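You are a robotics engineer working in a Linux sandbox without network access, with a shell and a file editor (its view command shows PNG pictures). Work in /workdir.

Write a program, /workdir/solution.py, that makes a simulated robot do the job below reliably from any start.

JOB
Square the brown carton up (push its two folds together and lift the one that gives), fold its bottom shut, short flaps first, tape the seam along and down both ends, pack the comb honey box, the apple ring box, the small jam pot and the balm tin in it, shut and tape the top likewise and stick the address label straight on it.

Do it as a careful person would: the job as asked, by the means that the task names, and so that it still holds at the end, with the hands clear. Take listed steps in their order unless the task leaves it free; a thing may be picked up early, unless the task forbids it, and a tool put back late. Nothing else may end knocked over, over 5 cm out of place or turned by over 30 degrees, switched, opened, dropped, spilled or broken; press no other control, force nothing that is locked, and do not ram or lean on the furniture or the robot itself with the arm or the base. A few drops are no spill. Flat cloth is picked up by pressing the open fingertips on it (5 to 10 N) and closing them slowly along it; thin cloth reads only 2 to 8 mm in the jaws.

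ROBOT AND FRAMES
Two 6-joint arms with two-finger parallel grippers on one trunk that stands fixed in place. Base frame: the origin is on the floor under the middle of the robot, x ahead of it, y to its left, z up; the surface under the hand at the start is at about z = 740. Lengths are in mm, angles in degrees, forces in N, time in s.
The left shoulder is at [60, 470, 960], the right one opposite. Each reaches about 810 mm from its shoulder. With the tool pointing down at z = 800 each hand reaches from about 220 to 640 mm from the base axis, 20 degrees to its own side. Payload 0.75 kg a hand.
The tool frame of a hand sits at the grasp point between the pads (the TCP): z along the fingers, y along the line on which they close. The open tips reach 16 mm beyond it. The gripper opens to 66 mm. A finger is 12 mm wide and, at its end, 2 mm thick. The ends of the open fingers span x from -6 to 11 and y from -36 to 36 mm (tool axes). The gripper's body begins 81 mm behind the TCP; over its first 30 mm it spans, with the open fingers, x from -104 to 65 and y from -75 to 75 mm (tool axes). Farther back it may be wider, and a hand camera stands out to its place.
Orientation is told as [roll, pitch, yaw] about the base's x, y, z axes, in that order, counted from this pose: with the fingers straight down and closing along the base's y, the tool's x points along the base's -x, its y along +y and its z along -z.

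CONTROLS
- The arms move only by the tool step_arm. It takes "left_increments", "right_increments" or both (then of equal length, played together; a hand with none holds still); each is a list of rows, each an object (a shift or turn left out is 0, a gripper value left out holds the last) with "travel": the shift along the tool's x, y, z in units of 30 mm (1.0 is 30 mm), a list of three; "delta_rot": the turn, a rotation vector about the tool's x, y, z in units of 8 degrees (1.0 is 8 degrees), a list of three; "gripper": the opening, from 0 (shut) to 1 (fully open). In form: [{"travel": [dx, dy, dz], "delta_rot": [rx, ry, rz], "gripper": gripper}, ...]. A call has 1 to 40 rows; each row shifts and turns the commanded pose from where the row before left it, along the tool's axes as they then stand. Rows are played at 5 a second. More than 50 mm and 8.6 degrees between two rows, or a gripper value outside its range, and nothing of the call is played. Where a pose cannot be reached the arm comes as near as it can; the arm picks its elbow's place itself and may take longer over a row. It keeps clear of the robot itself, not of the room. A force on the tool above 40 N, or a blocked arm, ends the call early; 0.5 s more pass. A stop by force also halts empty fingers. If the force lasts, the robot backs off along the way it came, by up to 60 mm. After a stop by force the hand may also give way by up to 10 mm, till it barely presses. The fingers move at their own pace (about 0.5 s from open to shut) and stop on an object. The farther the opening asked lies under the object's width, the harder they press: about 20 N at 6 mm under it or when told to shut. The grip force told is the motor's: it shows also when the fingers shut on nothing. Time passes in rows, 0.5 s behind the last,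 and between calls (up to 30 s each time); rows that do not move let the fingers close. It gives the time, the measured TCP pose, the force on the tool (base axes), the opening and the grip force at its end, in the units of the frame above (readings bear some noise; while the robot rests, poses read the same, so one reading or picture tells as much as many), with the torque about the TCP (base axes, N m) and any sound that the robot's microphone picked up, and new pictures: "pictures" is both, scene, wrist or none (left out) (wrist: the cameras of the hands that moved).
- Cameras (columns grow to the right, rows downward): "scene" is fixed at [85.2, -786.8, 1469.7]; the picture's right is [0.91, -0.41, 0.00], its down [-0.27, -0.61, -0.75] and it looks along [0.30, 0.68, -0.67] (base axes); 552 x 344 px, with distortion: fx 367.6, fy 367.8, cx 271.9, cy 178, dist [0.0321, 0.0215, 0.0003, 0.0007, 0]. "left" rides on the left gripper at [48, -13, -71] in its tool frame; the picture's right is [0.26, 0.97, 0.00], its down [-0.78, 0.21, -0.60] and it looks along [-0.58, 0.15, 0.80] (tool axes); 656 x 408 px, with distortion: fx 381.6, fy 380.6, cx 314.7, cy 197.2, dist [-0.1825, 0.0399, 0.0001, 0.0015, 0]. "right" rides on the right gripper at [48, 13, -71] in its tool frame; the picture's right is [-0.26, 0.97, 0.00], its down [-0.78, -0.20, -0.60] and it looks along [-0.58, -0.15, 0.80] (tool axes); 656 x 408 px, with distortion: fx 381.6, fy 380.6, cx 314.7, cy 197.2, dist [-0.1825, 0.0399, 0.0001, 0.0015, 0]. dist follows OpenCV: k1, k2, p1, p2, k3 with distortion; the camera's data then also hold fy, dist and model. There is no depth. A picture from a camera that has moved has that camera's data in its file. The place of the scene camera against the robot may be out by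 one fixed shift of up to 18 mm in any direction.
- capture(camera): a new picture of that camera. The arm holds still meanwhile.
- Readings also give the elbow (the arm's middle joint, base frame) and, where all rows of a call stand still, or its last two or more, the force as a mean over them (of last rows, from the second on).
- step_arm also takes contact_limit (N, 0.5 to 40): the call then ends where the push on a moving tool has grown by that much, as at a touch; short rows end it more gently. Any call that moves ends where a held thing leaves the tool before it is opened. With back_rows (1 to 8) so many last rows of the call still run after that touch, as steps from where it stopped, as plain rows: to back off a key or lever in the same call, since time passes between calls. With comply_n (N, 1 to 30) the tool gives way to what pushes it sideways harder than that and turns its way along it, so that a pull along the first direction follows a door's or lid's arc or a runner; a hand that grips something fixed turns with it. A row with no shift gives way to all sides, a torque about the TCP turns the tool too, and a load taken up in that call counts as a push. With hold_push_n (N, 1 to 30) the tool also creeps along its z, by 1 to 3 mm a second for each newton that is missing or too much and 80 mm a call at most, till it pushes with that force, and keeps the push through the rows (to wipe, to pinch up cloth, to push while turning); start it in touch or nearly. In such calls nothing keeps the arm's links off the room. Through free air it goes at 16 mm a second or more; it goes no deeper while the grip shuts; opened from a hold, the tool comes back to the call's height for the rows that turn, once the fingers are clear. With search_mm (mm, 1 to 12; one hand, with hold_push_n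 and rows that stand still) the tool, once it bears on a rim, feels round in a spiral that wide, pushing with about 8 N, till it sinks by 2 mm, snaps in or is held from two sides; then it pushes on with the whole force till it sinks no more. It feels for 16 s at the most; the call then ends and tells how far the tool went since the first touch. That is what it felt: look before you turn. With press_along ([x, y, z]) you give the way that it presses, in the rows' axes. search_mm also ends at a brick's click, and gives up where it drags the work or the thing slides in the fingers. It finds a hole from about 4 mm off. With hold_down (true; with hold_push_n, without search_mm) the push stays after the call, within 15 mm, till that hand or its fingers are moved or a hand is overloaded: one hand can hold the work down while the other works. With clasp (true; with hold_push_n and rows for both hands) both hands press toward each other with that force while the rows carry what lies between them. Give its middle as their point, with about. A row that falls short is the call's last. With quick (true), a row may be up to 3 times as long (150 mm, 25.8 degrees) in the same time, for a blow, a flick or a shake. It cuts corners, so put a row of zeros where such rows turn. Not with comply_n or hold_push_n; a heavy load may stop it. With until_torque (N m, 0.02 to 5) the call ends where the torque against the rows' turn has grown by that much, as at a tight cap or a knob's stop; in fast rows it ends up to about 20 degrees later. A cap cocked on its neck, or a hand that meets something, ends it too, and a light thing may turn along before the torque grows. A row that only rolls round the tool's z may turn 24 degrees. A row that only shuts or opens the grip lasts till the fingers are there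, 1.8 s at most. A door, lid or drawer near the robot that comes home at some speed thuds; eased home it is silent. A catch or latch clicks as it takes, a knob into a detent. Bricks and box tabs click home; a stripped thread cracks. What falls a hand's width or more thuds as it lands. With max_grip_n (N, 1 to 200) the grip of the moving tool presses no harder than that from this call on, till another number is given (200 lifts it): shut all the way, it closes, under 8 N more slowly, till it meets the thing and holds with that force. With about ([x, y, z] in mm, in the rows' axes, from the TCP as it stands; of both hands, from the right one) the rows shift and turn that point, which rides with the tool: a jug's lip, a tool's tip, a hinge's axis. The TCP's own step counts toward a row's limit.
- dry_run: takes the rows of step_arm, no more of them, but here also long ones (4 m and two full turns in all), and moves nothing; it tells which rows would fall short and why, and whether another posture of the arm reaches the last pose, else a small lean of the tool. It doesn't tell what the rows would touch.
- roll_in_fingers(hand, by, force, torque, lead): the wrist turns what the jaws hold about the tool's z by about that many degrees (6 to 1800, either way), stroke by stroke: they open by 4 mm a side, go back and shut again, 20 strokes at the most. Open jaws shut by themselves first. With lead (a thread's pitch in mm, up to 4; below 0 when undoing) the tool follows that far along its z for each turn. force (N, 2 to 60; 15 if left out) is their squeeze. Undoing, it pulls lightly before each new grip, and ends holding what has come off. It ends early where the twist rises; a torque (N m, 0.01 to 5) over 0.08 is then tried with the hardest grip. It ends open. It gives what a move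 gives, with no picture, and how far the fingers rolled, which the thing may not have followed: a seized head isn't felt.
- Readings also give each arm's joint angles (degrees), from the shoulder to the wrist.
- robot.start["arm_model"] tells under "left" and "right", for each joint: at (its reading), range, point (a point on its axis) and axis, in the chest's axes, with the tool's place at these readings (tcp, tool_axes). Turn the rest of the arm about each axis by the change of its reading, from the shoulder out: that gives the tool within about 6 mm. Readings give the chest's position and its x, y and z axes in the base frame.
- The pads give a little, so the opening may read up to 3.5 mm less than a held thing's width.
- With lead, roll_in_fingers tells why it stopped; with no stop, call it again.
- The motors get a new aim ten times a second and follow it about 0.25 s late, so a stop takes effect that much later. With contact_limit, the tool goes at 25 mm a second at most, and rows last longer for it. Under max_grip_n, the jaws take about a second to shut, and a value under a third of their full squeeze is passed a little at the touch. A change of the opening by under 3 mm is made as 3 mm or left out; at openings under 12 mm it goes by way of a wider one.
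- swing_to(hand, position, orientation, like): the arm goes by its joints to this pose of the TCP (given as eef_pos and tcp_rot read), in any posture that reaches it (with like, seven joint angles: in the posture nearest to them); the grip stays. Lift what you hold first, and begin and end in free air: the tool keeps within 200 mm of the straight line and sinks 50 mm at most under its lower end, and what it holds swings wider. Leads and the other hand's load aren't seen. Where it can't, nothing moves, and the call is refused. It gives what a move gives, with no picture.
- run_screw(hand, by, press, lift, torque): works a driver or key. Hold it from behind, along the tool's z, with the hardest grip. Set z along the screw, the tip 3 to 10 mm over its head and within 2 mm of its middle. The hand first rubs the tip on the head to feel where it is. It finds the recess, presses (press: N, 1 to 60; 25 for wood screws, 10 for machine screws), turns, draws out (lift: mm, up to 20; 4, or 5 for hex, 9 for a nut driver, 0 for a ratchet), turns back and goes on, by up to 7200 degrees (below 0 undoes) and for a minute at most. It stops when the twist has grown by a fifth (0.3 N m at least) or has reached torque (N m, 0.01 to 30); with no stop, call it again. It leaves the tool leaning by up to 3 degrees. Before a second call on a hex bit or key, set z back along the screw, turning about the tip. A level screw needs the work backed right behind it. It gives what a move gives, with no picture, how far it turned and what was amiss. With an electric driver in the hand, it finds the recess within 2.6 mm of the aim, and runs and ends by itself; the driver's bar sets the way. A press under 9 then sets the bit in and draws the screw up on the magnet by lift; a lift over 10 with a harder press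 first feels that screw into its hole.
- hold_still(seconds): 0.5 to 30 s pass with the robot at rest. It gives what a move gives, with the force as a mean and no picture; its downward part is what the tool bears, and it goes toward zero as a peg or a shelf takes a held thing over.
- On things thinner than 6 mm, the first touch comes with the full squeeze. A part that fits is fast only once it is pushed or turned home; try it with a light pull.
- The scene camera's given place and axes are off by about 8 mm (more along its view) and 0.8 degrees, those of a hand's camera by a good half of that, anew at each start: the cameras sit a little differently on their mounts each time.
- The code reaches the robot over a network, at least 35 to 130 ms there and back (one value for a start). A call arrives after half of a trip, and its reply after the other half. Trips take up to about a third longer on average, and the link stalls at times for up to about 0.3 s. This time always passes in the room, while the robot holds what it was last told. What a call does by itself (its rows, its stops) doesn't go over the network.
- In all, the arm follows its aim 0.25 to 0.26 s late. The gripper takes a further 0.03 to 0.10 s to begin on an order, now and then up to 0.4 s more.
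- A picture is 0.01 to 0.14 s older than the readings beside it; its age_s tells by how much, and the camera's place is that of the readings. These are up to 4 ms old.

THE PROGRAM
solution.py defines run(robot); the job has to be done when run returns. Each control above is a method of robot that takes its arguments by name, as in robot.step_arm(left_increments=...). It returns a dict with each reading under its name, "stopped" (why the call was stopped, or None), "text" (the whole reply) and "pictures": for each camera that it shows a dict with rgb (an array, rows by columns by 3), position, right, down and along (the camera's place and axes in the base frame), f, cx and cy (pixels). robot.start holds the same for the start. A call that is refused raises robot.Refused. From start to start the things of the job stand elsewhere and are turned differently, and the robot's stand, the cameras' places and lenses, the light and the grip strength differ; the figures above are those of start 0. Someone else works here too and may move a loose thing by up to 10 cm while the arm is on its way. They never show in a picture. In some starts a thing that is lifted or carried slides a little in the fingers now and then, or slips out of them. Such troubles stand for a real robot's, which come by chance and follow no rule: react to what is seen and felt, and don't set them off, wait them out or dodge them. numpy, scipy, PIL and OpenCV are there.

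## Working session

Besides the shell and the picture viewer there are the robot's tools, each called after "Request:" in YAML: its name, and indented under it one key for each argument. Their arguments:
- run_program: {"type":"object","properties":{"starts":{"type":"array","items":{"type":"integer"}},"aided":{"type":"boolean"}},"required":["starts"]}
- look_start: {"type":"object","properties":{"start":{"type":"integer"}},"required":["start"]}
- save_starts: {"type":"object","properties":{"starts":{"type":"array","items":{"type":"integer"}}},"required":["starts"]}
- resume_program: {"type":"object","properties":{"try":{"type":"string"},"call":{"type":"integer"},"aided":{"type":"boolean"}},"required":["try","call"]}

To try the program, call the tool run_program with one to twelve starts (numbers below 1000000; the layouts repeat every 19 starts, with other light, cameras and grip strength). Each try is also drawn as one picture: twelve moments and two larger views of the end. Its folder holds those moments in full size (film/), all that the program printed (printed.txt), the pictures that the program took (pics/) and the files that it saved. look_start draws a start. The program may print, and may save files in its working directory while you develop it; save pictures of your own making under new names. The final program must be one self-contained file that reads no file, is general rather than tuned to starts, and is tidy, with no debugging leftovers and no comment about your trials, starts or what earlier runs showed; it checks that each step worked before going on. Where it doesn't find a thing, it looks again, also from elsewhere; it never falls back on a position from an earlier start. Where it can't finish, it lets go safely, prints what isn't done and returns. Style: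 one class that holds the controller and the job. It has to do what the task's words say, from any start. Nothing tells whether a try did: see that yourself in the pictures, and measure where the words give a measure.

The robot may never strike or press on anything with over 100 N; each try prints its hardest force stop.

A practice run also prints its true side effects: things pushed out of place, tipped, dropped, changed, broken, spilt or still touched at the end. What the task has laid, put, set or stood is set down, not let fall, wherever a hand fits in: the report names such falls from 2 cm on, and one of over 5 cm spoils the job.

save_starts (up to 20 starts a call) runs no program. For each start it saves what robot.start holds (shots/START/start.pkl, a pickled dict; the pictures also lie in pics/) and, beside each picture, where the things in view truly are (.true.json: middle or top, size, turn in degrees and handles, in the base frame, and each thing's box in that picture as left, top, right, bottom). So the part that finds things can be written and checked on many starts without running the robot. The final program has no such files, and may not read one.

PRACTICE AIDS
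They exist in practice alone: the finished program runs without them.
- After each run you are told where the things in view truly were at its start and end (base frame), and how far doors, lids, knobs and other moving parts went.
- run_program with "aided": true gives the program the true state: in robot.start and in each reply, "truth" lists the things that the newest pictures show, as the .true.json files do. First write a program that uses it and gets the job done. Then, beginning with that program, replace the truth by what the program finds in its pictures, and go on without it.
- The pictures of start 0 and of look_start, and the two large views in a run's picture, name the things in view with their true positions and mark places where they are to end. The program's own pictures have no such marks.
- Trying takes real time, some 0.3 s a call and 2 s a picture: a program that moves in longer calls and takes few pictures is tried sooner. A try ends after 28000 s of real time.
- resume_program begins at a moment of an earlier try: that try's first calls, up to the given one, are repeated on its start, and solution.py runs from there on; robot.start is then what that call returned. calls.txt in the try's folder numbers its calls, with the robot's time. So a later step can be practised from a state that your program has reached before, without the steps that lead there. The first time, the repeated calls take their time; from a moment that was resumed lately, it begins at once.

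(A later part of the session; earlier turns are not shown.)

```bash
cd /workdir; ls; wc -l src/*.py dev/*.py; cat src/a_head.py src/b_motion.py
```

```text
dev
pics
runs
shots
solution.py
src
start0
v
   142 src/a_head.py
   160 src/b_motion.py
    98 src/c_camera.py
   194 src/d_fit.py
    98 src/e_room.py
    11 src/e_survey.py
    39 src/g_stand.py
     0 src/z_tail.py
   175 dev/base.py
    34 dev/cam.py
   683 dev/core.py
   123 dev/devkit.py
    22 dev/e1.py
    21 dev/e10.py
    28 dev/e11.py
    44 dev/e12.py
    16 dev/e13.py
    16 dev/e14.py
    35 dev/e15.py
    29 dev/e2.py
    36 dev/e3.py
    21 dev/e4.py
    13 dev/e5.py
    27 dev/e6.py
    61 dev/e7.py
    35 dev/e8.py
    35 dev/e9.py
    71 dev/edge.py
    30 dev/fake.py
    35 dev/fit1.py
    28 dev/lay.py
    32 dev/lib.py
    14 dev/mk.py
    13 dev/mont.py
    44 dev/probe1.py
    12 dev/t1.py
    19 dev/t10.py
    30 dev/t11.py
    27 dev/t12.py
     9 dev/t13.py
     9 dev/t14.py
    11 dev/t15.py
    10 dev/t16.py
     9 dev/t17.py
    24 dev/t2.py
    24 dev/t3.py
    12 dev/t4.py
     7 dev/t5.py
    19 dev/t6.py
     8 dev/t7.py
    12 dev/t8.py
    16 dev/t9.py
    50 dev/views.py
  2771 total
"""Square a carton up, tape its bottom, pack it, tape its top and label it.

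Lengths are in mm and angles in degrees. Poses are true poses in the base frame: the errors of the joint
readings and of the camera mounts are measured on the flat carton first and taken out from then on.
"""
from types import SimpleNamespace

import cv2
import numpy as np
from scipy.spatial.transform import Rotation

HANDS = ('left', 'right')
X, Y, Z = np.eye(3)
TABLE = 740.
OPEN = 66.
LENGTH, WIDTH, FLAP, CARD = 240., 170., 85., 4.
JOINT_RANGE = np.array([[-175, 175], [-104, 70], [2, 178], [-175, 175], [-105, 126], [-175, 175]])
SURVEY = {
    'left': [(39, 21, 55, 11, 113, 28), (40, 10, 89, 18, 94, 23), (23, 47, 66, 79, 89, 50), (35, -7, 129, 95, 52, 33),
             (71, 18, 94, -15, 22, 146), (69, 22, 78, -18, 66, -21), (48, 15, 94, 5, 30, -105), (29, 33, 78, 45, 59, -151)],
    'right': [(24, 7, 76, 13, 113, 12), (-5, 3, 92, -11, 105, -19), (-50, 8, 128, 55, 96, 49), (13, 24, 88, 33, 80, 124),
              (40, -3, 106, 2, 91, 9), (-2, 26, 86, 25, 103, -68), (27, 2, 111, 5, 55, -143), (-42, -12, 138, 32, 73, -136)]}
REST = {'left': (45, -5, 90, 0, 80, 0), 'right': (20, -12, 92, 0, 85, 0)}
JOINT_WEIGHT = np.array([1, 1, .8, .4, .5, .25])
GRIPPER_BALLS = [(0, -54, -94, 25), (0, 54, -94, 25), (0, 0, -105, 34), (40, 0, -95, 28), (-80, 0, -106, 29),
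                 (-42, 0, -118, 26), (0, 0, -150, 38), (0, 0, -200, 42)]
TOOL_DOWN = np.diag([-1., 1., -1.])
TOOL_IN_WRIST = np.array([[0, 0, 1.], [0, 1, 0], [-1, 0, 0]])


def vec(*values):
    return np.array(values, float)


def unit(v):
    return np.asarray(v, float) / np.linalg.norm(v)


def cos(degrees):
    return np.cos(np.radians(degrees))


def sin(degrees):
    return np.sin(np.radians(degrees))


def turn(axis, degrees):
    """Rotation matrix about a unit axis."""
    return cv2.Rodrigues(np.asarray(axis, float) * np.radians(degrees))[0]


def turn_vector(rotation):
    return np.degrees(Rotation.from_matrix(rotation).as_rotvec())


def frame(z, x=None, y=None):
    """Axes with the given z and an x or y as near to the given one as can be."""
    z = unit(z)
    y = unit(np.cross(z, np.cross(y, z) if x is None else x))
    return np.column_stack([np.cross(y, z), y, z])


def wrap(degrees, period=360.):
    return (degrees + period / 2) % period - period / 2


def shoulder(hand):
    return vec(60, 470 if hand == 'left' else -470, 960)


def forward(hand, q):
    """Tool position and axes for six joint angles."""
    side = -1 if hand == 'left' else 1
    upper = turn(Z, side * q[0]) @ turn(Y, q[1])
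    lower = upper @ turn(Y, q[2] - 90)
    wrist = lower @ turn(X, side * q[3]) @ turn(Y, q[4]) @ turn(X, side * q[5])
    return shoulder(hand) + upper @ vec(59.5, 0, 300) + 300 * lower[:, 0] + 200 * wrist[:, 0], wrist @ TOOL_IN_WRIST


def inverse(hand, position, axes, like=None):
    """Joint angles for a tool pose, in the posture nearest to like; None beyond reach."""
    side = -1 if hand == 'left' else 1
    wrist = position - 200 * axes[:, 2] - shoulder(hand)
    out, span, upper = np.hypot(*wrist[:2]), np.linalg.norm(wrist), np.hypot(59.5, 300)
    if span > upper + 299:
        return None
    heading = np.degrees(np.arctan2(wrist[1], wrist[0]))
    lean = np.arctan2(out, wrist[2]) - np.arccos((upper ** 2 + span ** 2 - 300 ** 2) / (2 * upper * span))
    dip = np.degrees(np.arctan2(upper * np.cos(lean) - wrist[2], out - upper * np.sin(lean)))
    lift = np.degrees(lean - np.arctan2(59.5, 300))
    m = (turn(Z, heading) @ turn(Y, dip)).T @ axes @ TOOL_IN_WRIST.T
    roll, bend, spin = np.degrees([np.arctan2(m[1, 0], -m[2, 0]), np.arccos(np.clip(m[0, 0], -1, 1)),
                                   np.arctan2(m[0, 1], m[0, 2])])
    arm = side * heading, lift, dip + 90 - lift
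    postures = [vec(*arm, side * roll, bend, side * spin),
                vec(*arm, wrap(side * roll + 180), -bend, wrap(side * spin + 180))]
    return postures[0] if like is None else min(postures, key=lambda q: np.abs(q - like).sum())


def joint_margin(q):
    return -np.inf if q is None else np.minimum(q - JOINT_RANGE[:, 0], JOINT_RANGE[:, 1] - q).min()


def block(xs, ys, zs):
    """The corners of a box."""
    return np.array([(x, y, z) for x in xs for y in ys for z in zs], float)


def blend(first, second, share):
    """Axes that lie part of the way between two others."""
    return first @ turn(turn_vector(first.T @ second), share)


def ski(point, normal, heading, opening, overlap):
    """The pose that lays the fingers' flat side on a point, facing against normal, with the ends overlap past it."""
    along = heading - Z * (heading @ normal) / normal[2]
    return tip(point, frame(along, x=-normal) @ turn(Y, 11.5), opening, (8 + .2 * overlap, 0, 17 - overlap))


def tip(point, axes, opening=None, at=(3, 0, 17)):
    """The pose that puts a spot of the tool, by default the fingers' ends, at a point."""
    return point - axes @ vec(*at), axes, opening


class CartonJob:
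    """The controller of both arms and the job that they do."""

    def __init__(self, robot):
        self.robot = robot
        self.reading = dict(robot.start)
        self.offset = {hand: np.zeros(6) for hand in HANDS}
        self.mount_error = {name: np.zeros(6) for name in HANDS + ('scene',)}
        self.balance = {name: np.ones(3) for name in self.mount_error}
        self.stand = self.boxes([block((-300, 150), (-620, 620), (700, 805)), block((-160, -40), (-60, 60), (800, 1800))])
        self.load = {hand: [] for hand in HANDS}
        self.mount, self.things = {}, {}
        self.aim, self.goal, self.drift, self.trim = {}, {}, {}, {}
        for hand in HANDS:
            self.restart_aim(hand)
            position, axes = self.read_pose(hand)
            picture = robot.start['pictures'][hand]
            self.mount[hand] = axes.T @ (picture['position'] - position), axes.T @ self.picture_axes(picture)

    # ---------------------------------------------------------------- moving the arms

    def read_pose(self, hand):
        axes = Rotation.from_euler('xyz', self.reading[hand + '_tcp_rot'], degrees=True).as_matrix() @ TOOL_DOWN
        return vec(*self.reading[hand + '_eef_pos']), axes

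    def read_joints(self, hand):
        rounded = vec(*self.reading[hand + '_joint angles'])[[0, 1, 3, 4, 5, 6]]
        fine = inverse(hand, *self.read_pose(hand), rounded)
        return rounded if fine is None or np.abs(fine - rounded).max() > .2 else (fine + rounded) / 2

    def pose(self, hand):
        """Where the tool truly is."""
        return forward(hand, self.read_joints(hand) + self.offset[hand])

    def goal_pose(self, hand):
        return forward(hand, self.goal[hand] + self.offset[hand])

    def force(self, hand):
        return vec(*self.reading[hand + '_ft_force'])

    def opening(self, hand):
        return self.reading[hand + '_grip_width']

    def restart_aim(self, hand):
        """The robot's commanded pose is the measured one, as it is after a stop."""
        self.aim[hand] = self.read_pose(hand)
        self.goal[hand] = self.read_joints(hand)
        self.drift[hand] = np.zeros(6)
        self.trim[hand] = np.zeros(6)

    def anchor(self, hand):
        """Tell the arm, as an absolute pose, to stay where it is, so that its commanded pose is known."""
        self.restart_aim(hand)
        position, axes = forward(hand, self.goal[hand] + self.lead(hand, self.goal[hand], 0))
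        angles = Rotation.from_matrix(axes @ TOOL_DOWN).as_euler('xyz', degrees=True)
        try:
            self.reading.update(self.robot.swing_to(hand=hand, position=position.tolist(), orientation=angles.tolist(),
                                                    like=self.reading[hand + '_joint angles']))
            self.aim[hand] = position, axes
        except self.robot.Refused:
            pass

    @staticmethod
    def lead(hand, q, drift):
        """How far the command has to be ahead of the joints to make up for their sag and friction."""
        position, axes = forward(hand, q)
        reach = np.hypot(*(position - 130 * axes[:, 2] - shoulder(hand))[:2])
        return vec(.17, .2 + .0019 * reach, .42, .28, .26, .25) * drift - vec(0, .0026 * reach, .55, -.1, -.1, 0)

    def play(self, tracks, pictures='none', **options):
        """Play rows of (joint goal, opening) for one or both hands, leading sag and friction. True if not stopped."""
        aims = {hand: [] for hand in tracks}
        for hand, track in tracks.items():
            goal, drift, trim = self.goal[hand], self.drift[hand], self.trim[hand]
            for q, opening in track:
                drift = np.clip(drift + (q - goal) / .25, -1, 1)
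                trim = trim * np.exp(-np.abs(q - goal).max() / 25)
                goal = q
                aims[hand].append((*forward(hand, q + trim + self.lead(hand, q, drift)), opening, (goal, drift, trim)))
        rows = []
        last = {hand: self.aim[hand] for hand in tracks}
        for step in zip(*aims.values()):
            step = dict(zip(aims, step))
            shift = {hand: step[hand][0] - last[hand][0] for hand in step}
            swing = {hand: turn_vector(last[hand][1].T @ step[hand][1]) for hand in step}
            parts = int(max(max(np.linalg.norm(shift[hand]) / 49, np.linalg.norm(swing[hand]) / 8.5) for hand in step)) + 1
            for _ in range(parts):
                rows.append({})
                for hand, (_, _, opening, state) in step.items():
                    position, axes = last[hand]
                    row = {'travel': (axes.T @ shift[hand] / parts / 30).tolist(), 'delta_rot': (swing[hand] / parts / 8).tolist()}
                    if opening is not None:
                        row['gripper'] = float(opening / OPEN)
                    last[hand] = position + shift[hand] / parts, axes @ turn(swing[hand], 1 / parts)
                    rows[-1][hand] = row, last[hand], state
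        for first in range(0, len(rows), 40):
            batch = rows[first:first + 40]
            increments = {hand + '_increments': [row[hand][0] for row in batch] for hand in tracks}
            self.reading.update(self.robot.step_arm(pictures=pictures if first + 40 >= len(rows) else 'none',
                                                    **increments, **options))
            if self.reading['stopped'] or 'out of reach' in self.reading['text']:
                for hand in HANDS if self.reading['stopped'] else tracks:
                    self.anchor(hand)
                return False
            for hand in tracks:
                _, self.aim[hand], (self.goal[hand], self.drift[hand], self.trim[hand]) = batch[-1][hand]
        return True

    def eased(self, hand, track, rest):
        """A track that slows down before its end and then rests."""
        before, (last, opening) = track[-2][0] if len(track) > 1 else self.goal[hand], track[-1]
        return track[:-1] + [(before + share * (last - before), opening) for share in (.6, .88)] + track[-1:] * (1 + rest)

    def move(self, left=None, right=None, speed=150., spin=36., rest=0, **options):
        """Move in straight lines through waypoints (position, axes[, opening]); both hands keep in step."""
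        ways = {hand: way if isinstance(way, list) else [way] for hand, way in zip(HANDS, (left, right)) if way is not None}
        tracks = {hand: [] for hand in ways}
        here = {hand: self.goal_pose(hand) for hand in ways}
        for index in range(max(map(len, ways.values()))):
            legs = {}
            for hand, way in ways.items():
                position, axes, opening = (*way[min(index, len(way) - 1)], None)[:3]
                position = here[hand][0] if position is None else position
                axes = here[hand][1] if axes is None else axes
                legs[hand] = position - here[hand][0], turn_vector(here[hand][1].T @ axes), opening
            count = int(5 * max(max(np.linalg.norm(shift) / speed, np.linalg.norm(swing) / spin)
                                for shift, swing, _ in legs.values()) - 1e-6) + 1
            for hand, (shift, swing, opening) in legs.items():
                position, axes = here[hand]
                for share in np.arange(1, count + 1) / count:
                    here[hand] = position + share * shift, axes @ turn(swing, share)
                    before = (tracks[hand][-1][0] if tracks[hand] else self.goal[hand]) + self.offset[hand]
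                    q = inverse(hand, *here[hand], before)
                    if joint_margin(q) < 0 or np.abs(q - before).max() > 70:
                        raise RuntimeError(f'the {hand} arm cannot reach {here[hand][0].round()}')
                    tracks[hand].append((q - self.offset[hand], opening))
        return self.play({hand: self.eased(hand, track, rest) for hand, track in tracks.items()}, **options)

    def move_both(self, pairs, **options):
        return self.move(*map(list, zip(*pairs)), **options)

    def shift(self, hand, by, opening=None, **options):
        return self.move(**{hand: (self.goal_pose(hand)[0] + by, None, opening)}, **options)

    def grip(self, hand, opening, **options):
        return self.play({hand: [(self.goal[hand], opening)] * 5}, **options)

    def move_joints(self, left=None, right=None, opening=None, rest=0, speed=220., **options):
        """Move by the joints through lists of true joint angles."""
        ways = {hand: np.atleast_2d(way) - self.offset[hand] for hand, way in zip(HANDS, (left, right)) if way is not None}
        tracks = {hand: [] for hand in ways}
        here = {hand: self.goal[hand] for hand in ways}
        for index in range(max(map(len, ways.values()))):
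            legs = {hand: way[min(index, len(way) - 1)] - here[hand] for hand, way in ways.items()}
            count = 1
            for hand, leg in legs.items():
                poses = [forward(hand, here[hand] + leg * share) for share in np.linspace(0, 1, 11)]
                for (p0, r0), (p1, r1) in zip(poses, poses[1:]):
                    count = max(count, int(50 * np.linalg.norm(p1 - p0) / speed) + 1,
                                int(50 * np.linalg.norm(turn_vector(r0.T @ r1)) / 40) + 1, int(np.abs(leg).max() / 14) + 1)
            for hand, leg in legs.items():
                tracks[hand] += [(here[hand] + leg * share, opening) for share in np.arange(1, count + 1) / count]
                here[hand] = here[hand] + leg
        return self.play({hand: self.eased(hand, track, rest) for hand, track in tracks.items()}, **options)

    def settle(self, *hands, tolerance=1.5):
        """Trim the commands till the tools rest within tolerance of their goals."""
        for _ in range(3):
            off = [hand for hand in hands if np.linalg.norm(self.pose(hand)[0] - self.goal_pose(hand)[0]) > tolerance]
            if not off:
                return
            for hand in off:
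                error = self.goal[hand] - self.read_joints(hand)
                error[np.abs(error) < vec(.08, .08, .1, .3, .3, .6)] = 0
                sliding = self.drift[hand] * np.sign(error) > .9
                self.trim[hand] = self.trim[hand] + .8 * error * sliding
                self.drift[hand] = np.where(error == 0, self.drift[hand], np.sign(error))
            self.play({hand: [(self.goal[hand], None)] * 3 for hand in off})
```

```bash
cd /workdir; cat src/e_room.py src/g_stand.py; cat dev/devkit.py dev/mk.py
```

```text
    # ---------------------------------------------------------------- keeping clear of things

    def arm_balls(self, hand, q, opening):
        """Balls (x, y, z, radius) that cover an arm: its fingers (the first eight), the rest of it, and its load."""
        position, axes = forward(hand, q)
        balls = [(3, side * (opening / 2 + out), z, radius) for side in (-1, 1)
                 for out, z, radius in ((2, 11, 7), (5, -8, 12), (11, -32, 19), (12, -60, 22))]
        balls = np.array(balls + GRIPPER_BALLS + self.load[hand], float)
        balls[:, :3] = position + balls[:, :3] @ axes.T
        elbow = shoulder(hand) + turn(Z, (-1 if hand == 'left' else 1) * q[0]) @ turn(Y, q[1]) @ vec(59.5, 0, 300)
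        forearm = np.linspace(position - 200 * axes[:, 2], elbow, 6)[1:]
        return np.vstack([balls[:16], np.column_stack([forearm, np.full(5, 40.)]), balls[16:]])

    @staticmethod
    def boxes(solids):
        """Middles, axes and half sizes of boxes that are given by their corners."""
        solids = np.array(solids).reshape(-1, 8, 3)
        edges = (solids[:, [4, 2, 1]] - solids[:, :1]).transpose(0, 2, 1)
        sizes = np.linalg.norm(edges, axis=1)
        return solids.mean(axis=1), edges / sizes[:, None], sizes / 2

    @staticmethod
    def gap(balls, boxes):
        """The least distance between balls and boxes."""
        middles, axes, halves = boxes
        beyond = np.abs((balls[None, :, :3] - middles[:, None]) @ axes) - halves[:, None]
        return (np.linalg.norm(np.maximum(beyond, 0), axis=2) + np.minimum(beyond.max(axis=2), 0) - balls[:, 3]).min(initial=np.inf)

    def obstacles(self, *leave_out):
        return self.boxes([solid for name, solids in self.things.items() if name not in leave_out for solid in solids])

    def room(self, q, balls, obstacles, other=None):
        """The least room, in mm or degrees, to the joints' ends, the robot's stand, the table, things and the other arm."""
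        least = min(joint_margin(q) - 3, q[2] - 22, q[4] - 10, self.gap(balls, self.stand) - 38, self.gap(balls, obstacles),
                    (balls[8:21, 2] - balls[8:21, 3]).min() - TABLE - 5)
        if other is not None:
            apart = np.linalg.norm(balls[:, None, :3] - other[None, :, :3], axis=2) - balls[:, 3:] - other[:, 3]
            least = min(least, apart.min() - 20)
        return least

    def leeway(self, left=None, right=None, touch=()):
        """The least room along poses (position, axes[, opening]). The fingers and their load may touch the named things."""
        ways = {hand: way if isinstance(way, list) else [way] for hand, way in zip(HANDS, (left, right)) if way is not None}
        others, touched = self.obstacles(*touch), self.obstacles(*(set(self.things) - set(touch)))
        least, before = np.inf, {}
        for index in range(max(map(len, ways.values()))):
            other = None
            for hand, way in ways.items():
                position, axes, opening = (*way[min(index, len(way) - 1)], None)[:3]
                q = inverse(hand, position, axes)
                if q is None or np.abs(q - before.get(hand, q)).max() > 100:
                    return -1000. + index
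                balls = self.arm_balls(hand, q, self.opening(hand) if opening is None else opening)
                least = min(least, self.room(q, balls, others, other), self.gap(balls[8:21], touched))
                before[hand], other = q, balls
        return least

    def travel(self, hand, position, axes, opening=None, **options):
        """Take an arm through free air to a pose, by the shortest of many ways that keeps clear of everything."""
        start, goal = self.goal[hand] + self.offset[hand], inverse(hand, position, axes)
        if joint_margin(goal) < 0:
            raise RuntimeError(f'the {hand} arm cannot reach {position.round()}')
        width = max(self.opening(hand), opening or 0)
        partner = HANDS[hand == 'left']
        other = self.arm_balls(partner, self.goal[partner] + self.offset[partner], self.opening(partner))
        obstacles, legs = self.obstacles(), {}

        def room(q):
            balls = self.arm_balls(hand, q, width)
            return min(self.room(q, balls, obstacles, other), (balls[:, 2] - balls[:, 3]).min() - TABLE)

        def leg(a, b):
            key = a.tobytes(), b.tobytes()
            if key not in legs:
                steps = np.linspace(a, b, int(np.abs((b - a) * JOINT_WEIGHT).max() / 2.5) + 3)
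                legs[key] = min(room(q) - min(12, ends + 1.5 * min(np.abs(q - start).max(), np.abs(q - goal).max())) for q in steps)
            return legs[key]

        def detours(q):
            place, turned = forward(hand, q)
            home = unit((shoulder(hand) - place) * (1, 1, 0))
            shifts = [Z * 50, Z * 120, Z * 190, -60 * turned[:, 2], Z * 90 - 70 * turned[:, 2], Z * 70 + home * 90, Z * 150 + home * 130]
            return [[]] + [[q] for q in (inverse(hand, place + shift, turned) for shift in shifts) if joint_margin(q) > 3]

        ends = min(room(start), room(goal)) - 2
        ways = [[start, *first, *middle, *last, goal] for first in detours(start) for last in detours(goal)
                for middle in ([], [vec(*REST[hand])], [np.r_[REST[hand][:3], (start + goal)[3:] / 2]])]
        ways.sort(key=lambda way: np.abs(np.diff(way, axis=0) * JOINT_WEIGHT).sum() + 5 * len(way))
        for shortfall in (0, -6):
            for way in ways:
                if all(leg(a, b) >= shortfall for a, b in zip(way, way[1:])):
                    return self.move_joints(**{hand: way[1:]}, opening=opening, **options)
        raise RuntimeError(f'the {hand} arm finds no free way to {position.round()}')

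    def park(self, *hands):
        for hand in hands:
            self.travel(hand, *forward(hand, REST[hand]))

    # ---------------------------------------------------------------- standing the carton up

    def note_carton(self, middle, axes, square, flaps):
        self.carton = SimpleNamespace(middle=middle, axes=axes, square=square, flaps=np.array(flaps, float))
        self.things['carton'] = self.carton_solids(middle, axes, square, self.carton.flaps)

    def carton_frame(self):
        """The standing carton's middle and its directions to the right and away from the robot."""
        return self.carton.middle, self.carton.axes[:, 0], self.carton.axes[:, 2]

    def stand_up(self, place, yaw):
        """Take the lying tube by its upper bottom flap and set it down bottom up, still holding that flap."""
        middle, axes, square = self.carton.middle, self.carton.axes, self.carton.square
        standing = turn(Z, yaw) @ turn(X, -90)
        pinch = vec(0, -115, 85 * sin(square) + 2)
        corners = block((-120, 0, 120), (-136, 0, 136), (-1, 1))
        corners = corners * (1, 1, 0) + corners[:, 2:] * vec(85 * cos(square), 0, 85 * sin(square)) - pinch
        start = middle + axes @ pinch
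        end = vec(*place, TABLE + 136) + standing @ (vec(0, -115, 87) + X * (35 - 85 * cos(square)) * 0)

        def way(pitch, swing):
            grasp = frame(turn(Z, swing) @ Y, x=turn(Z, swing) @ X)
            tilted = axes @ turn(X, -pitch)
            poses = [(start - 70 * (tilted @ grasp)[:, 2], tilted @ grasp, OPEN), (start, tilted @ grasp, OPEN)]
            for share in np.linspace(0, 1, 7):
                turned = blend(tilted, standing, share)
                position = start + (end - start) * share ** 2
                position[2] = TABLE + 25 * np.sqrt(share) - (corners @ turned.T)[:, 2].min()
                poses.append((position, turned @ grasp, 0))
            return poses + [(end, standing @ grasp, 0)]

        ways = [way(pitch, swing) for pitch in (15, 22, 30, 38) for swing in (15, 30, 0, -15)]
        poses = max(ways, key=lambda poses: min(15, self.leeway(None, poses[:2], ['carton']), self.leeway(None, poses, ['carton']) + 1000 * 0))
        self.travel('right', *poses[0])
        self.move(right=poses[1], speed=70)
        self.grip('right', 0)
        self.move(right=poses[2:-1], speed=90, spin=25)
        self.move(right=poses[-1], speed=35, rest=2)

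import pickle, base64, os, time, traceback
np.set_printoptions(precision=1, suppress=True, linewidth=220)
def print(*a):
    with open('out.txt', 'a') as f: f.write(' '.join(str(x) for x in a) + '\n')
def startno(): return int(os.getcwd().split('start')[-1].split('_')[0].split('/')[0])
def cs(a): return np.cos(np.radians(a))
def sn(a): return np.sin(np.radians(a))
def RPY(*a): return Rotation.from_euler('xyz', a, degrees=True).as_matrix() @ TOOL_DOWN
class Proxy:
    def __init__(s, robot): s.r = robot; s.start = robot.start; s.Refused = robot.Refused; s.n = 0; s.log = []; s.T = {}; s.note(robot.start, 'start', {}, 0); s.job = None
    def note(s, rep, name, kw, inc=1):
        s.n += inc
        for t in rep.get('truth') or []: s.T[t['name'].replace('brown carton ', '')] = {**t, '_n': s.n}
        s.log.append(dict(n=s.n, call=name, kw={k: (len(v) if k.endswith('ments') else v) for k, v in kw.items()}, rep={k: v for k, v in rep.items() if k not in ('pictures', 'truth', 'arm_model')}, T=dict(s.T)))
        for c, p in (rep.get('pictures') or {}).items(): cv2.imwrite(f'c{s.n:03d}_{c}.jpg', p['rgb'][..., ::-1], [1, 95])
        return rep
    def __getattr__(s, name): return lambda **kw: s.note(getattr(s.r, name)(**kw), name, kw)
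class Dev(CartonJob):
    show = ''
    def __init__(s, robot):
        s.shots = []; s.marks = {}
        if not STATE: super().__init__(Proxy(robot))
        else:
            s.robot = Proxy(robot)
            st = pickle.loads(base64.b64decode(STATE)); s.robot.n = st.pop('_n'); s.robot.T = {**{k: {**t, '_n': -1} for k, t in st.pop('_T').items()}, **s.robot.T}; s.__dict__.update(st)
            s.reading.update(robot.start); s.__dict__.setdefault('load', {h: [] for h in HANDS})
            s.stand = s.boxes([block((-300, 150), (-620, 620), (700, 805)), block((-160, -40), (-60, 60), (800, 1800))]); s.tthings()
    @property
    def T(s): return s.robot.T
    def mark(s, name):
        st = {k: v for k, v in s.__dict__.items() if k not in ('robot', 'shots', 'marks', 'reading', 'tc')}
        st['reading'] = {k: v for k, v in s.reading.items() if k not in ('pictures', 'truth', 'arm_model', 'text')}
        s.marks[name] = pickle.dumps({**st, '_n': s.robot.n, '_T': s.T}); print(f'== mark {name} at call {s.robot.n}')
    def develop(s, *a):
        s.shots.append(dict(args=a, n=s.robot.n, T=dict(s.T))); return super().develop(*a)
    def W(s):
        c = [(T['_n'], 180 - T['now'] if k == 'back wall' else T['now']) for k, T in s.T.items() if k.endswith(' wall')]
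        return 65.4 if fake() and max(c)[1] > 132 else round(max(c)[1], 1)
    def status(s):
        T = s.T; o = ''
        if 'C' in s.show and 'brown carton' in T: t = T['brown carton']; m, R = s.tc()[:2]; o += f"C{m.round().astype(int)} y{np.degrees(np.arctan2(R[1, 0], R[0, 0])):.0f} t{np.degrees(np.arccos(np.abs(R[2]).max())):.0f} W{s.W():.0f} "
        if 'G' in s.show and 'red tape gun' in T: t = T['red tape gun']; o += f"G{t['centre']} y{t['yaw']} t{t['tilt']} h{t['handles'][0]} "
        for e in ('bottom', 'top'):
            if e[0] in s.show: o += e[0] + '[' + ' '.join(f"{w[0]}{T[f'{w} {e} flap']['now']:.0f}" for w in ('left', 'right', 'front', 'back') if f'{w} {e} flap' in T) + '] '
        return o
    def anchor(s, h):
        s.why = s.reading.get('stopped') or ' '.join(l[30:] for l in s.reading['text'].split('\n') if 'out of reach' in l) or getattr(s, 'why', None); super().anchor(h)
    def play(s, tracks, **kw):
        s.why = None; ok = super().play(tracks, **kw); L = s.reading; o = f"#{s.robot.n} {L['clock']:.0f}s "
        s.robot.log[-1].update(aim=dict(s.aim), goal=dict(s.goal), drift=dict(s.drift), trim=dict(s.trim), offset=dict(s.offset), tracks={h: np.array([t[0] for t in tr]) for h, tr in tracks.items()})
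        for h in tracks:
            p = s.pose(h)[0]; o += f"{h[0].upper()}{p.round().astype(int)} e{(p - s.goal_pose(h)[0]).round().astype(int)} F{s.force(h).round().astype(int)} g{s.opening(h):.0f} "
        o = ' '.join((o + (s.status() if kw.get('pictures') else '')).replace('.0,', ',').replace('.0]', ']').replace('.0 ', ' ').split()).replace('[ ', '[')
        extra = [l for l in L['text'].split('\n') if any(w in l for w in ('short', 'sound', 'clear of', 'slid', 'left the'))]
        if ok and getattr(s, 'quiet', 0) and not kw.get('pictures') and not extra: return ok
        print(o + (f" STOP {s.why[:110]}" if s.why else '') + (' ' + ' '.join(extra)[:160] if extra else '')); return ok
    def begin(s):
        for h in HANDS: s.anchor(h)
        c = s.flat = s.calibrate(s.survey()); t = s.T['brown carton']; s.gyaw = c[2] - t['yaw']
        s.gauge = vec(*c[:2], 0) - turn(Z, s.gyaw) @ vec(*t['centre'][:2], 0); print('flat', c, s.quality); s.mark('seen')
    def true(s, p): return turn(Z, s.gyaw) @ vec(*p) + s.gauge
    def tpose(s, name): t = s.T[name]; return s.true(t['centre']), turn(Z, t['yaw'] + s.gyaw)
    def tc(s):
        """true carton: middle, axes, square, flaps"""
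        T = s.T; sides = ('front', 'right', 'back', 'left'); sq = s.W()
        fl = np.array([[T.get(f'{w} {e} flap', {}).get('now', 0) for w in sides] for e in ('bottom', 'top')])
        so = s.carton_solids(vec(0, 0, 0), np.eye(3), sq, fl); names = [n for w in sides for n in ('brown carton' if w == 'front' else w + ' wall', w + ' bottom flap', w + ' top flap')]
        for back in (0, 1, 2, 3, 5, 99):
            top = max(T[n]['_n'] for n in names if n in T); use = [(x.mean(0), s.true(T[n]['centre'])) for n, x in zip(names, so) if n in T and T[n]['_n'] >= top - back]
            if len(use) > 3: break
        a, b = map(np.array, zip(*use)); R = Rotation.align_vectors(b - b.mean(0), a - a.mean(0))[0].as_matrix()
        return b.mean(0) - R @ a.mean(0), R, sq, fl
    def pc(s):
        m, R, sq, fl = s.tc(); s.things['carton'] = s.carton_solids(m, R, sq, fl); print(f'   carton {m.round()} yaw {np.degrees(np.arctan2(R[1, 0], R[0, 0])):.1f} v {R[:, 1].round(2).tolist()} sq {sq} flaps(f r b l) {fl.round().astype(int).tolist()}'); return m, R, sq, fl
    def tthings(s):
        s.things = {}
        for n, t in s.T.items():
            if n in ('comb honey box', 'apple ring box', 'small jam pot', 'balm tin', 'label feeder', 'red tape gun', 'address label', 'leaflet') and 'size' in t:
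                h = vec(*t['size']) / 2 + .5; s.things[n] = [s.true(t['centre']) + block(*[(-a, a) for a in h]) @ turn(Z, t['yaw'] + s.gyaw).T]
                if n == 'leaflet': s.things[n] = [s.true(t['centre']) + block((-210, 210), (-20, 0), (-160, 165)) @ (turn(Z, t['yaw'] + s.gyaw) @ turn(X, -33)).T]
        s.things['carton'] = s.carton_solids(*s.tc())
    def go(s, left=None, right=None, **kw):
        s.move_joints(*[None if t is None else [inverse(h, *w[:2]) for w in (t if isinstance(t, list) else [t])] for h, t in zip(HANDS, (left, right))], **kw)
    def view(s, h, eye, target, up=None, off=10):
        best = None; d = unit(vec(*target) - eye)
        for a in range(0, 360, 10):
            R = frame(d, y=vec(.01, .02, 1)) @ turn(Z, a) @ turn(X, -off) @ s.mount[h][1].T; q = inverse(h, eye - R @ s.mount[h][0], R)
            if joint_margin(q) > 6:
                c = np.abs(q - s.goal[h])[3:].sum() + 4 * max(0, 900 - min(x[:, 2].min() for x in s.hand_solids(h, q, 66)))
                if best is None or c < best[0]: best = c, q
        if best is None: return print('no view')
        s.move_joints(**{h: best[1]}, opening=OPEN); return s.look(h)[0]
    def dump(s):
        pickle.dump(dict(log=s.robot.log, marks=s.marks, shots=s.shots, mount=s.mount, balance=s.balance, offset=s.offset, mount_error=s.mount_error), open('log.pkl', 'wb'))
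STATE = None
def run(robot):
    s = Dev(robot)
    try: exp(s)
    except Exception: print(traceback.format_exc()[-1200:])
    finally: s.dump()

def fake(): return 'fake' in os.getcwd()
def why(s, **poses):
    o = {}; B = []
    for h, p in poses.items():
        q = inverse(h, *p[:2])
        if q is None: o[h] = None; continue
        b = s.arm_balls(h, q, (p[2] if len(p) > 2 and p[2] is not None else s.opening(h))); B.append(b)
        o[h] = dict(q=q.round().astype(int).tolist(), stand=round(s.gap(b, s.stand) - 38), **{k: (round(s.gap(b[:8], s.boxes(v))), round(s.gap(b[8:], s.boxes(v)))) for k, v in s.things.items() if s.gap(b, s.boxes(v)) < 30})
    if len(B) == 2: d = np.linalg.norm(B[0][:, None, :3] - B[1][None, :, :3], axis=2) - B[0][:, 3:] - B[1][:, 3]; o['apart'] = round(d.min()), tuple(int(x) for x in np.unravel_index(d.argmin(), d.shape))
    print(o)
def locate(s, *a, **k):
    s.look('left', 'right', 'scene')
    if fake() and hasattr(s, 'carton'): return
    m, R, sq, fl = s.tc()
    if abs(R[2, 1]) > .8:
        u = R[:, 0] * (1 if R[1, 0] < 0 else -1); order = [0, 1, 2, 3]
        if R[1, 0] > 0: fl = fl[:, [2, 3, 0, 1]]
        if R[2, 1] > 0: fl = fl[::-1][:, [2, 1, 0, 3]]; sq = 180 - sq
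        u = unit(u * (1, 1, 0)); R = np.column_stack([u, -Z, np.cross(Z, u)])
    s.note_carton(m, R, sq, fl); print(f'   carton {m.round()} yaw {np.degrees(np.arctan2(R[1, 0], R[0, 0])):.1f} sq {sq} flaps(f r b l) {fl.round().astype(int).tolist()}')
Dev.locate = locate
import sys, pickle, base64, glob
core = ''.join(open(f).read() for f in sorted(glob.glob('/workdir/src/*.py')))
open('/workdir/dev/core.py', 'w').write(core)
if len(sys.argv) == 1: sys.exit()
if sys.argv[1] == 'final':
    open('/workdir/solution.py', 'w').write(core); sys.exit()
src = core + open('/workdir/dev/devkit.py').read() + '\n' + ''.join(open(f).read() for f in sys.argv[1].split(','))
states = {}
for r, name in zip(sys.argv[2::2], sys.argv[3::2]):
    d = sorted(glob.glob(f'/workdir/runs/{r}'))[0]; m = pickle.load(open(d + '/log.pkl', 'rb'))['marks'][name]
    print(d, 'call', pickle.loads(m)['_n']); states[int(d.split('start')[-1].split('_')[0])] = base64.b64encode(m).decode()
if states: src += '\nSTATE = %r.get(startno())\n' % states
compile(src, 's', 'exec')
open('/workdir/solution.py', 'w').write(src)
```

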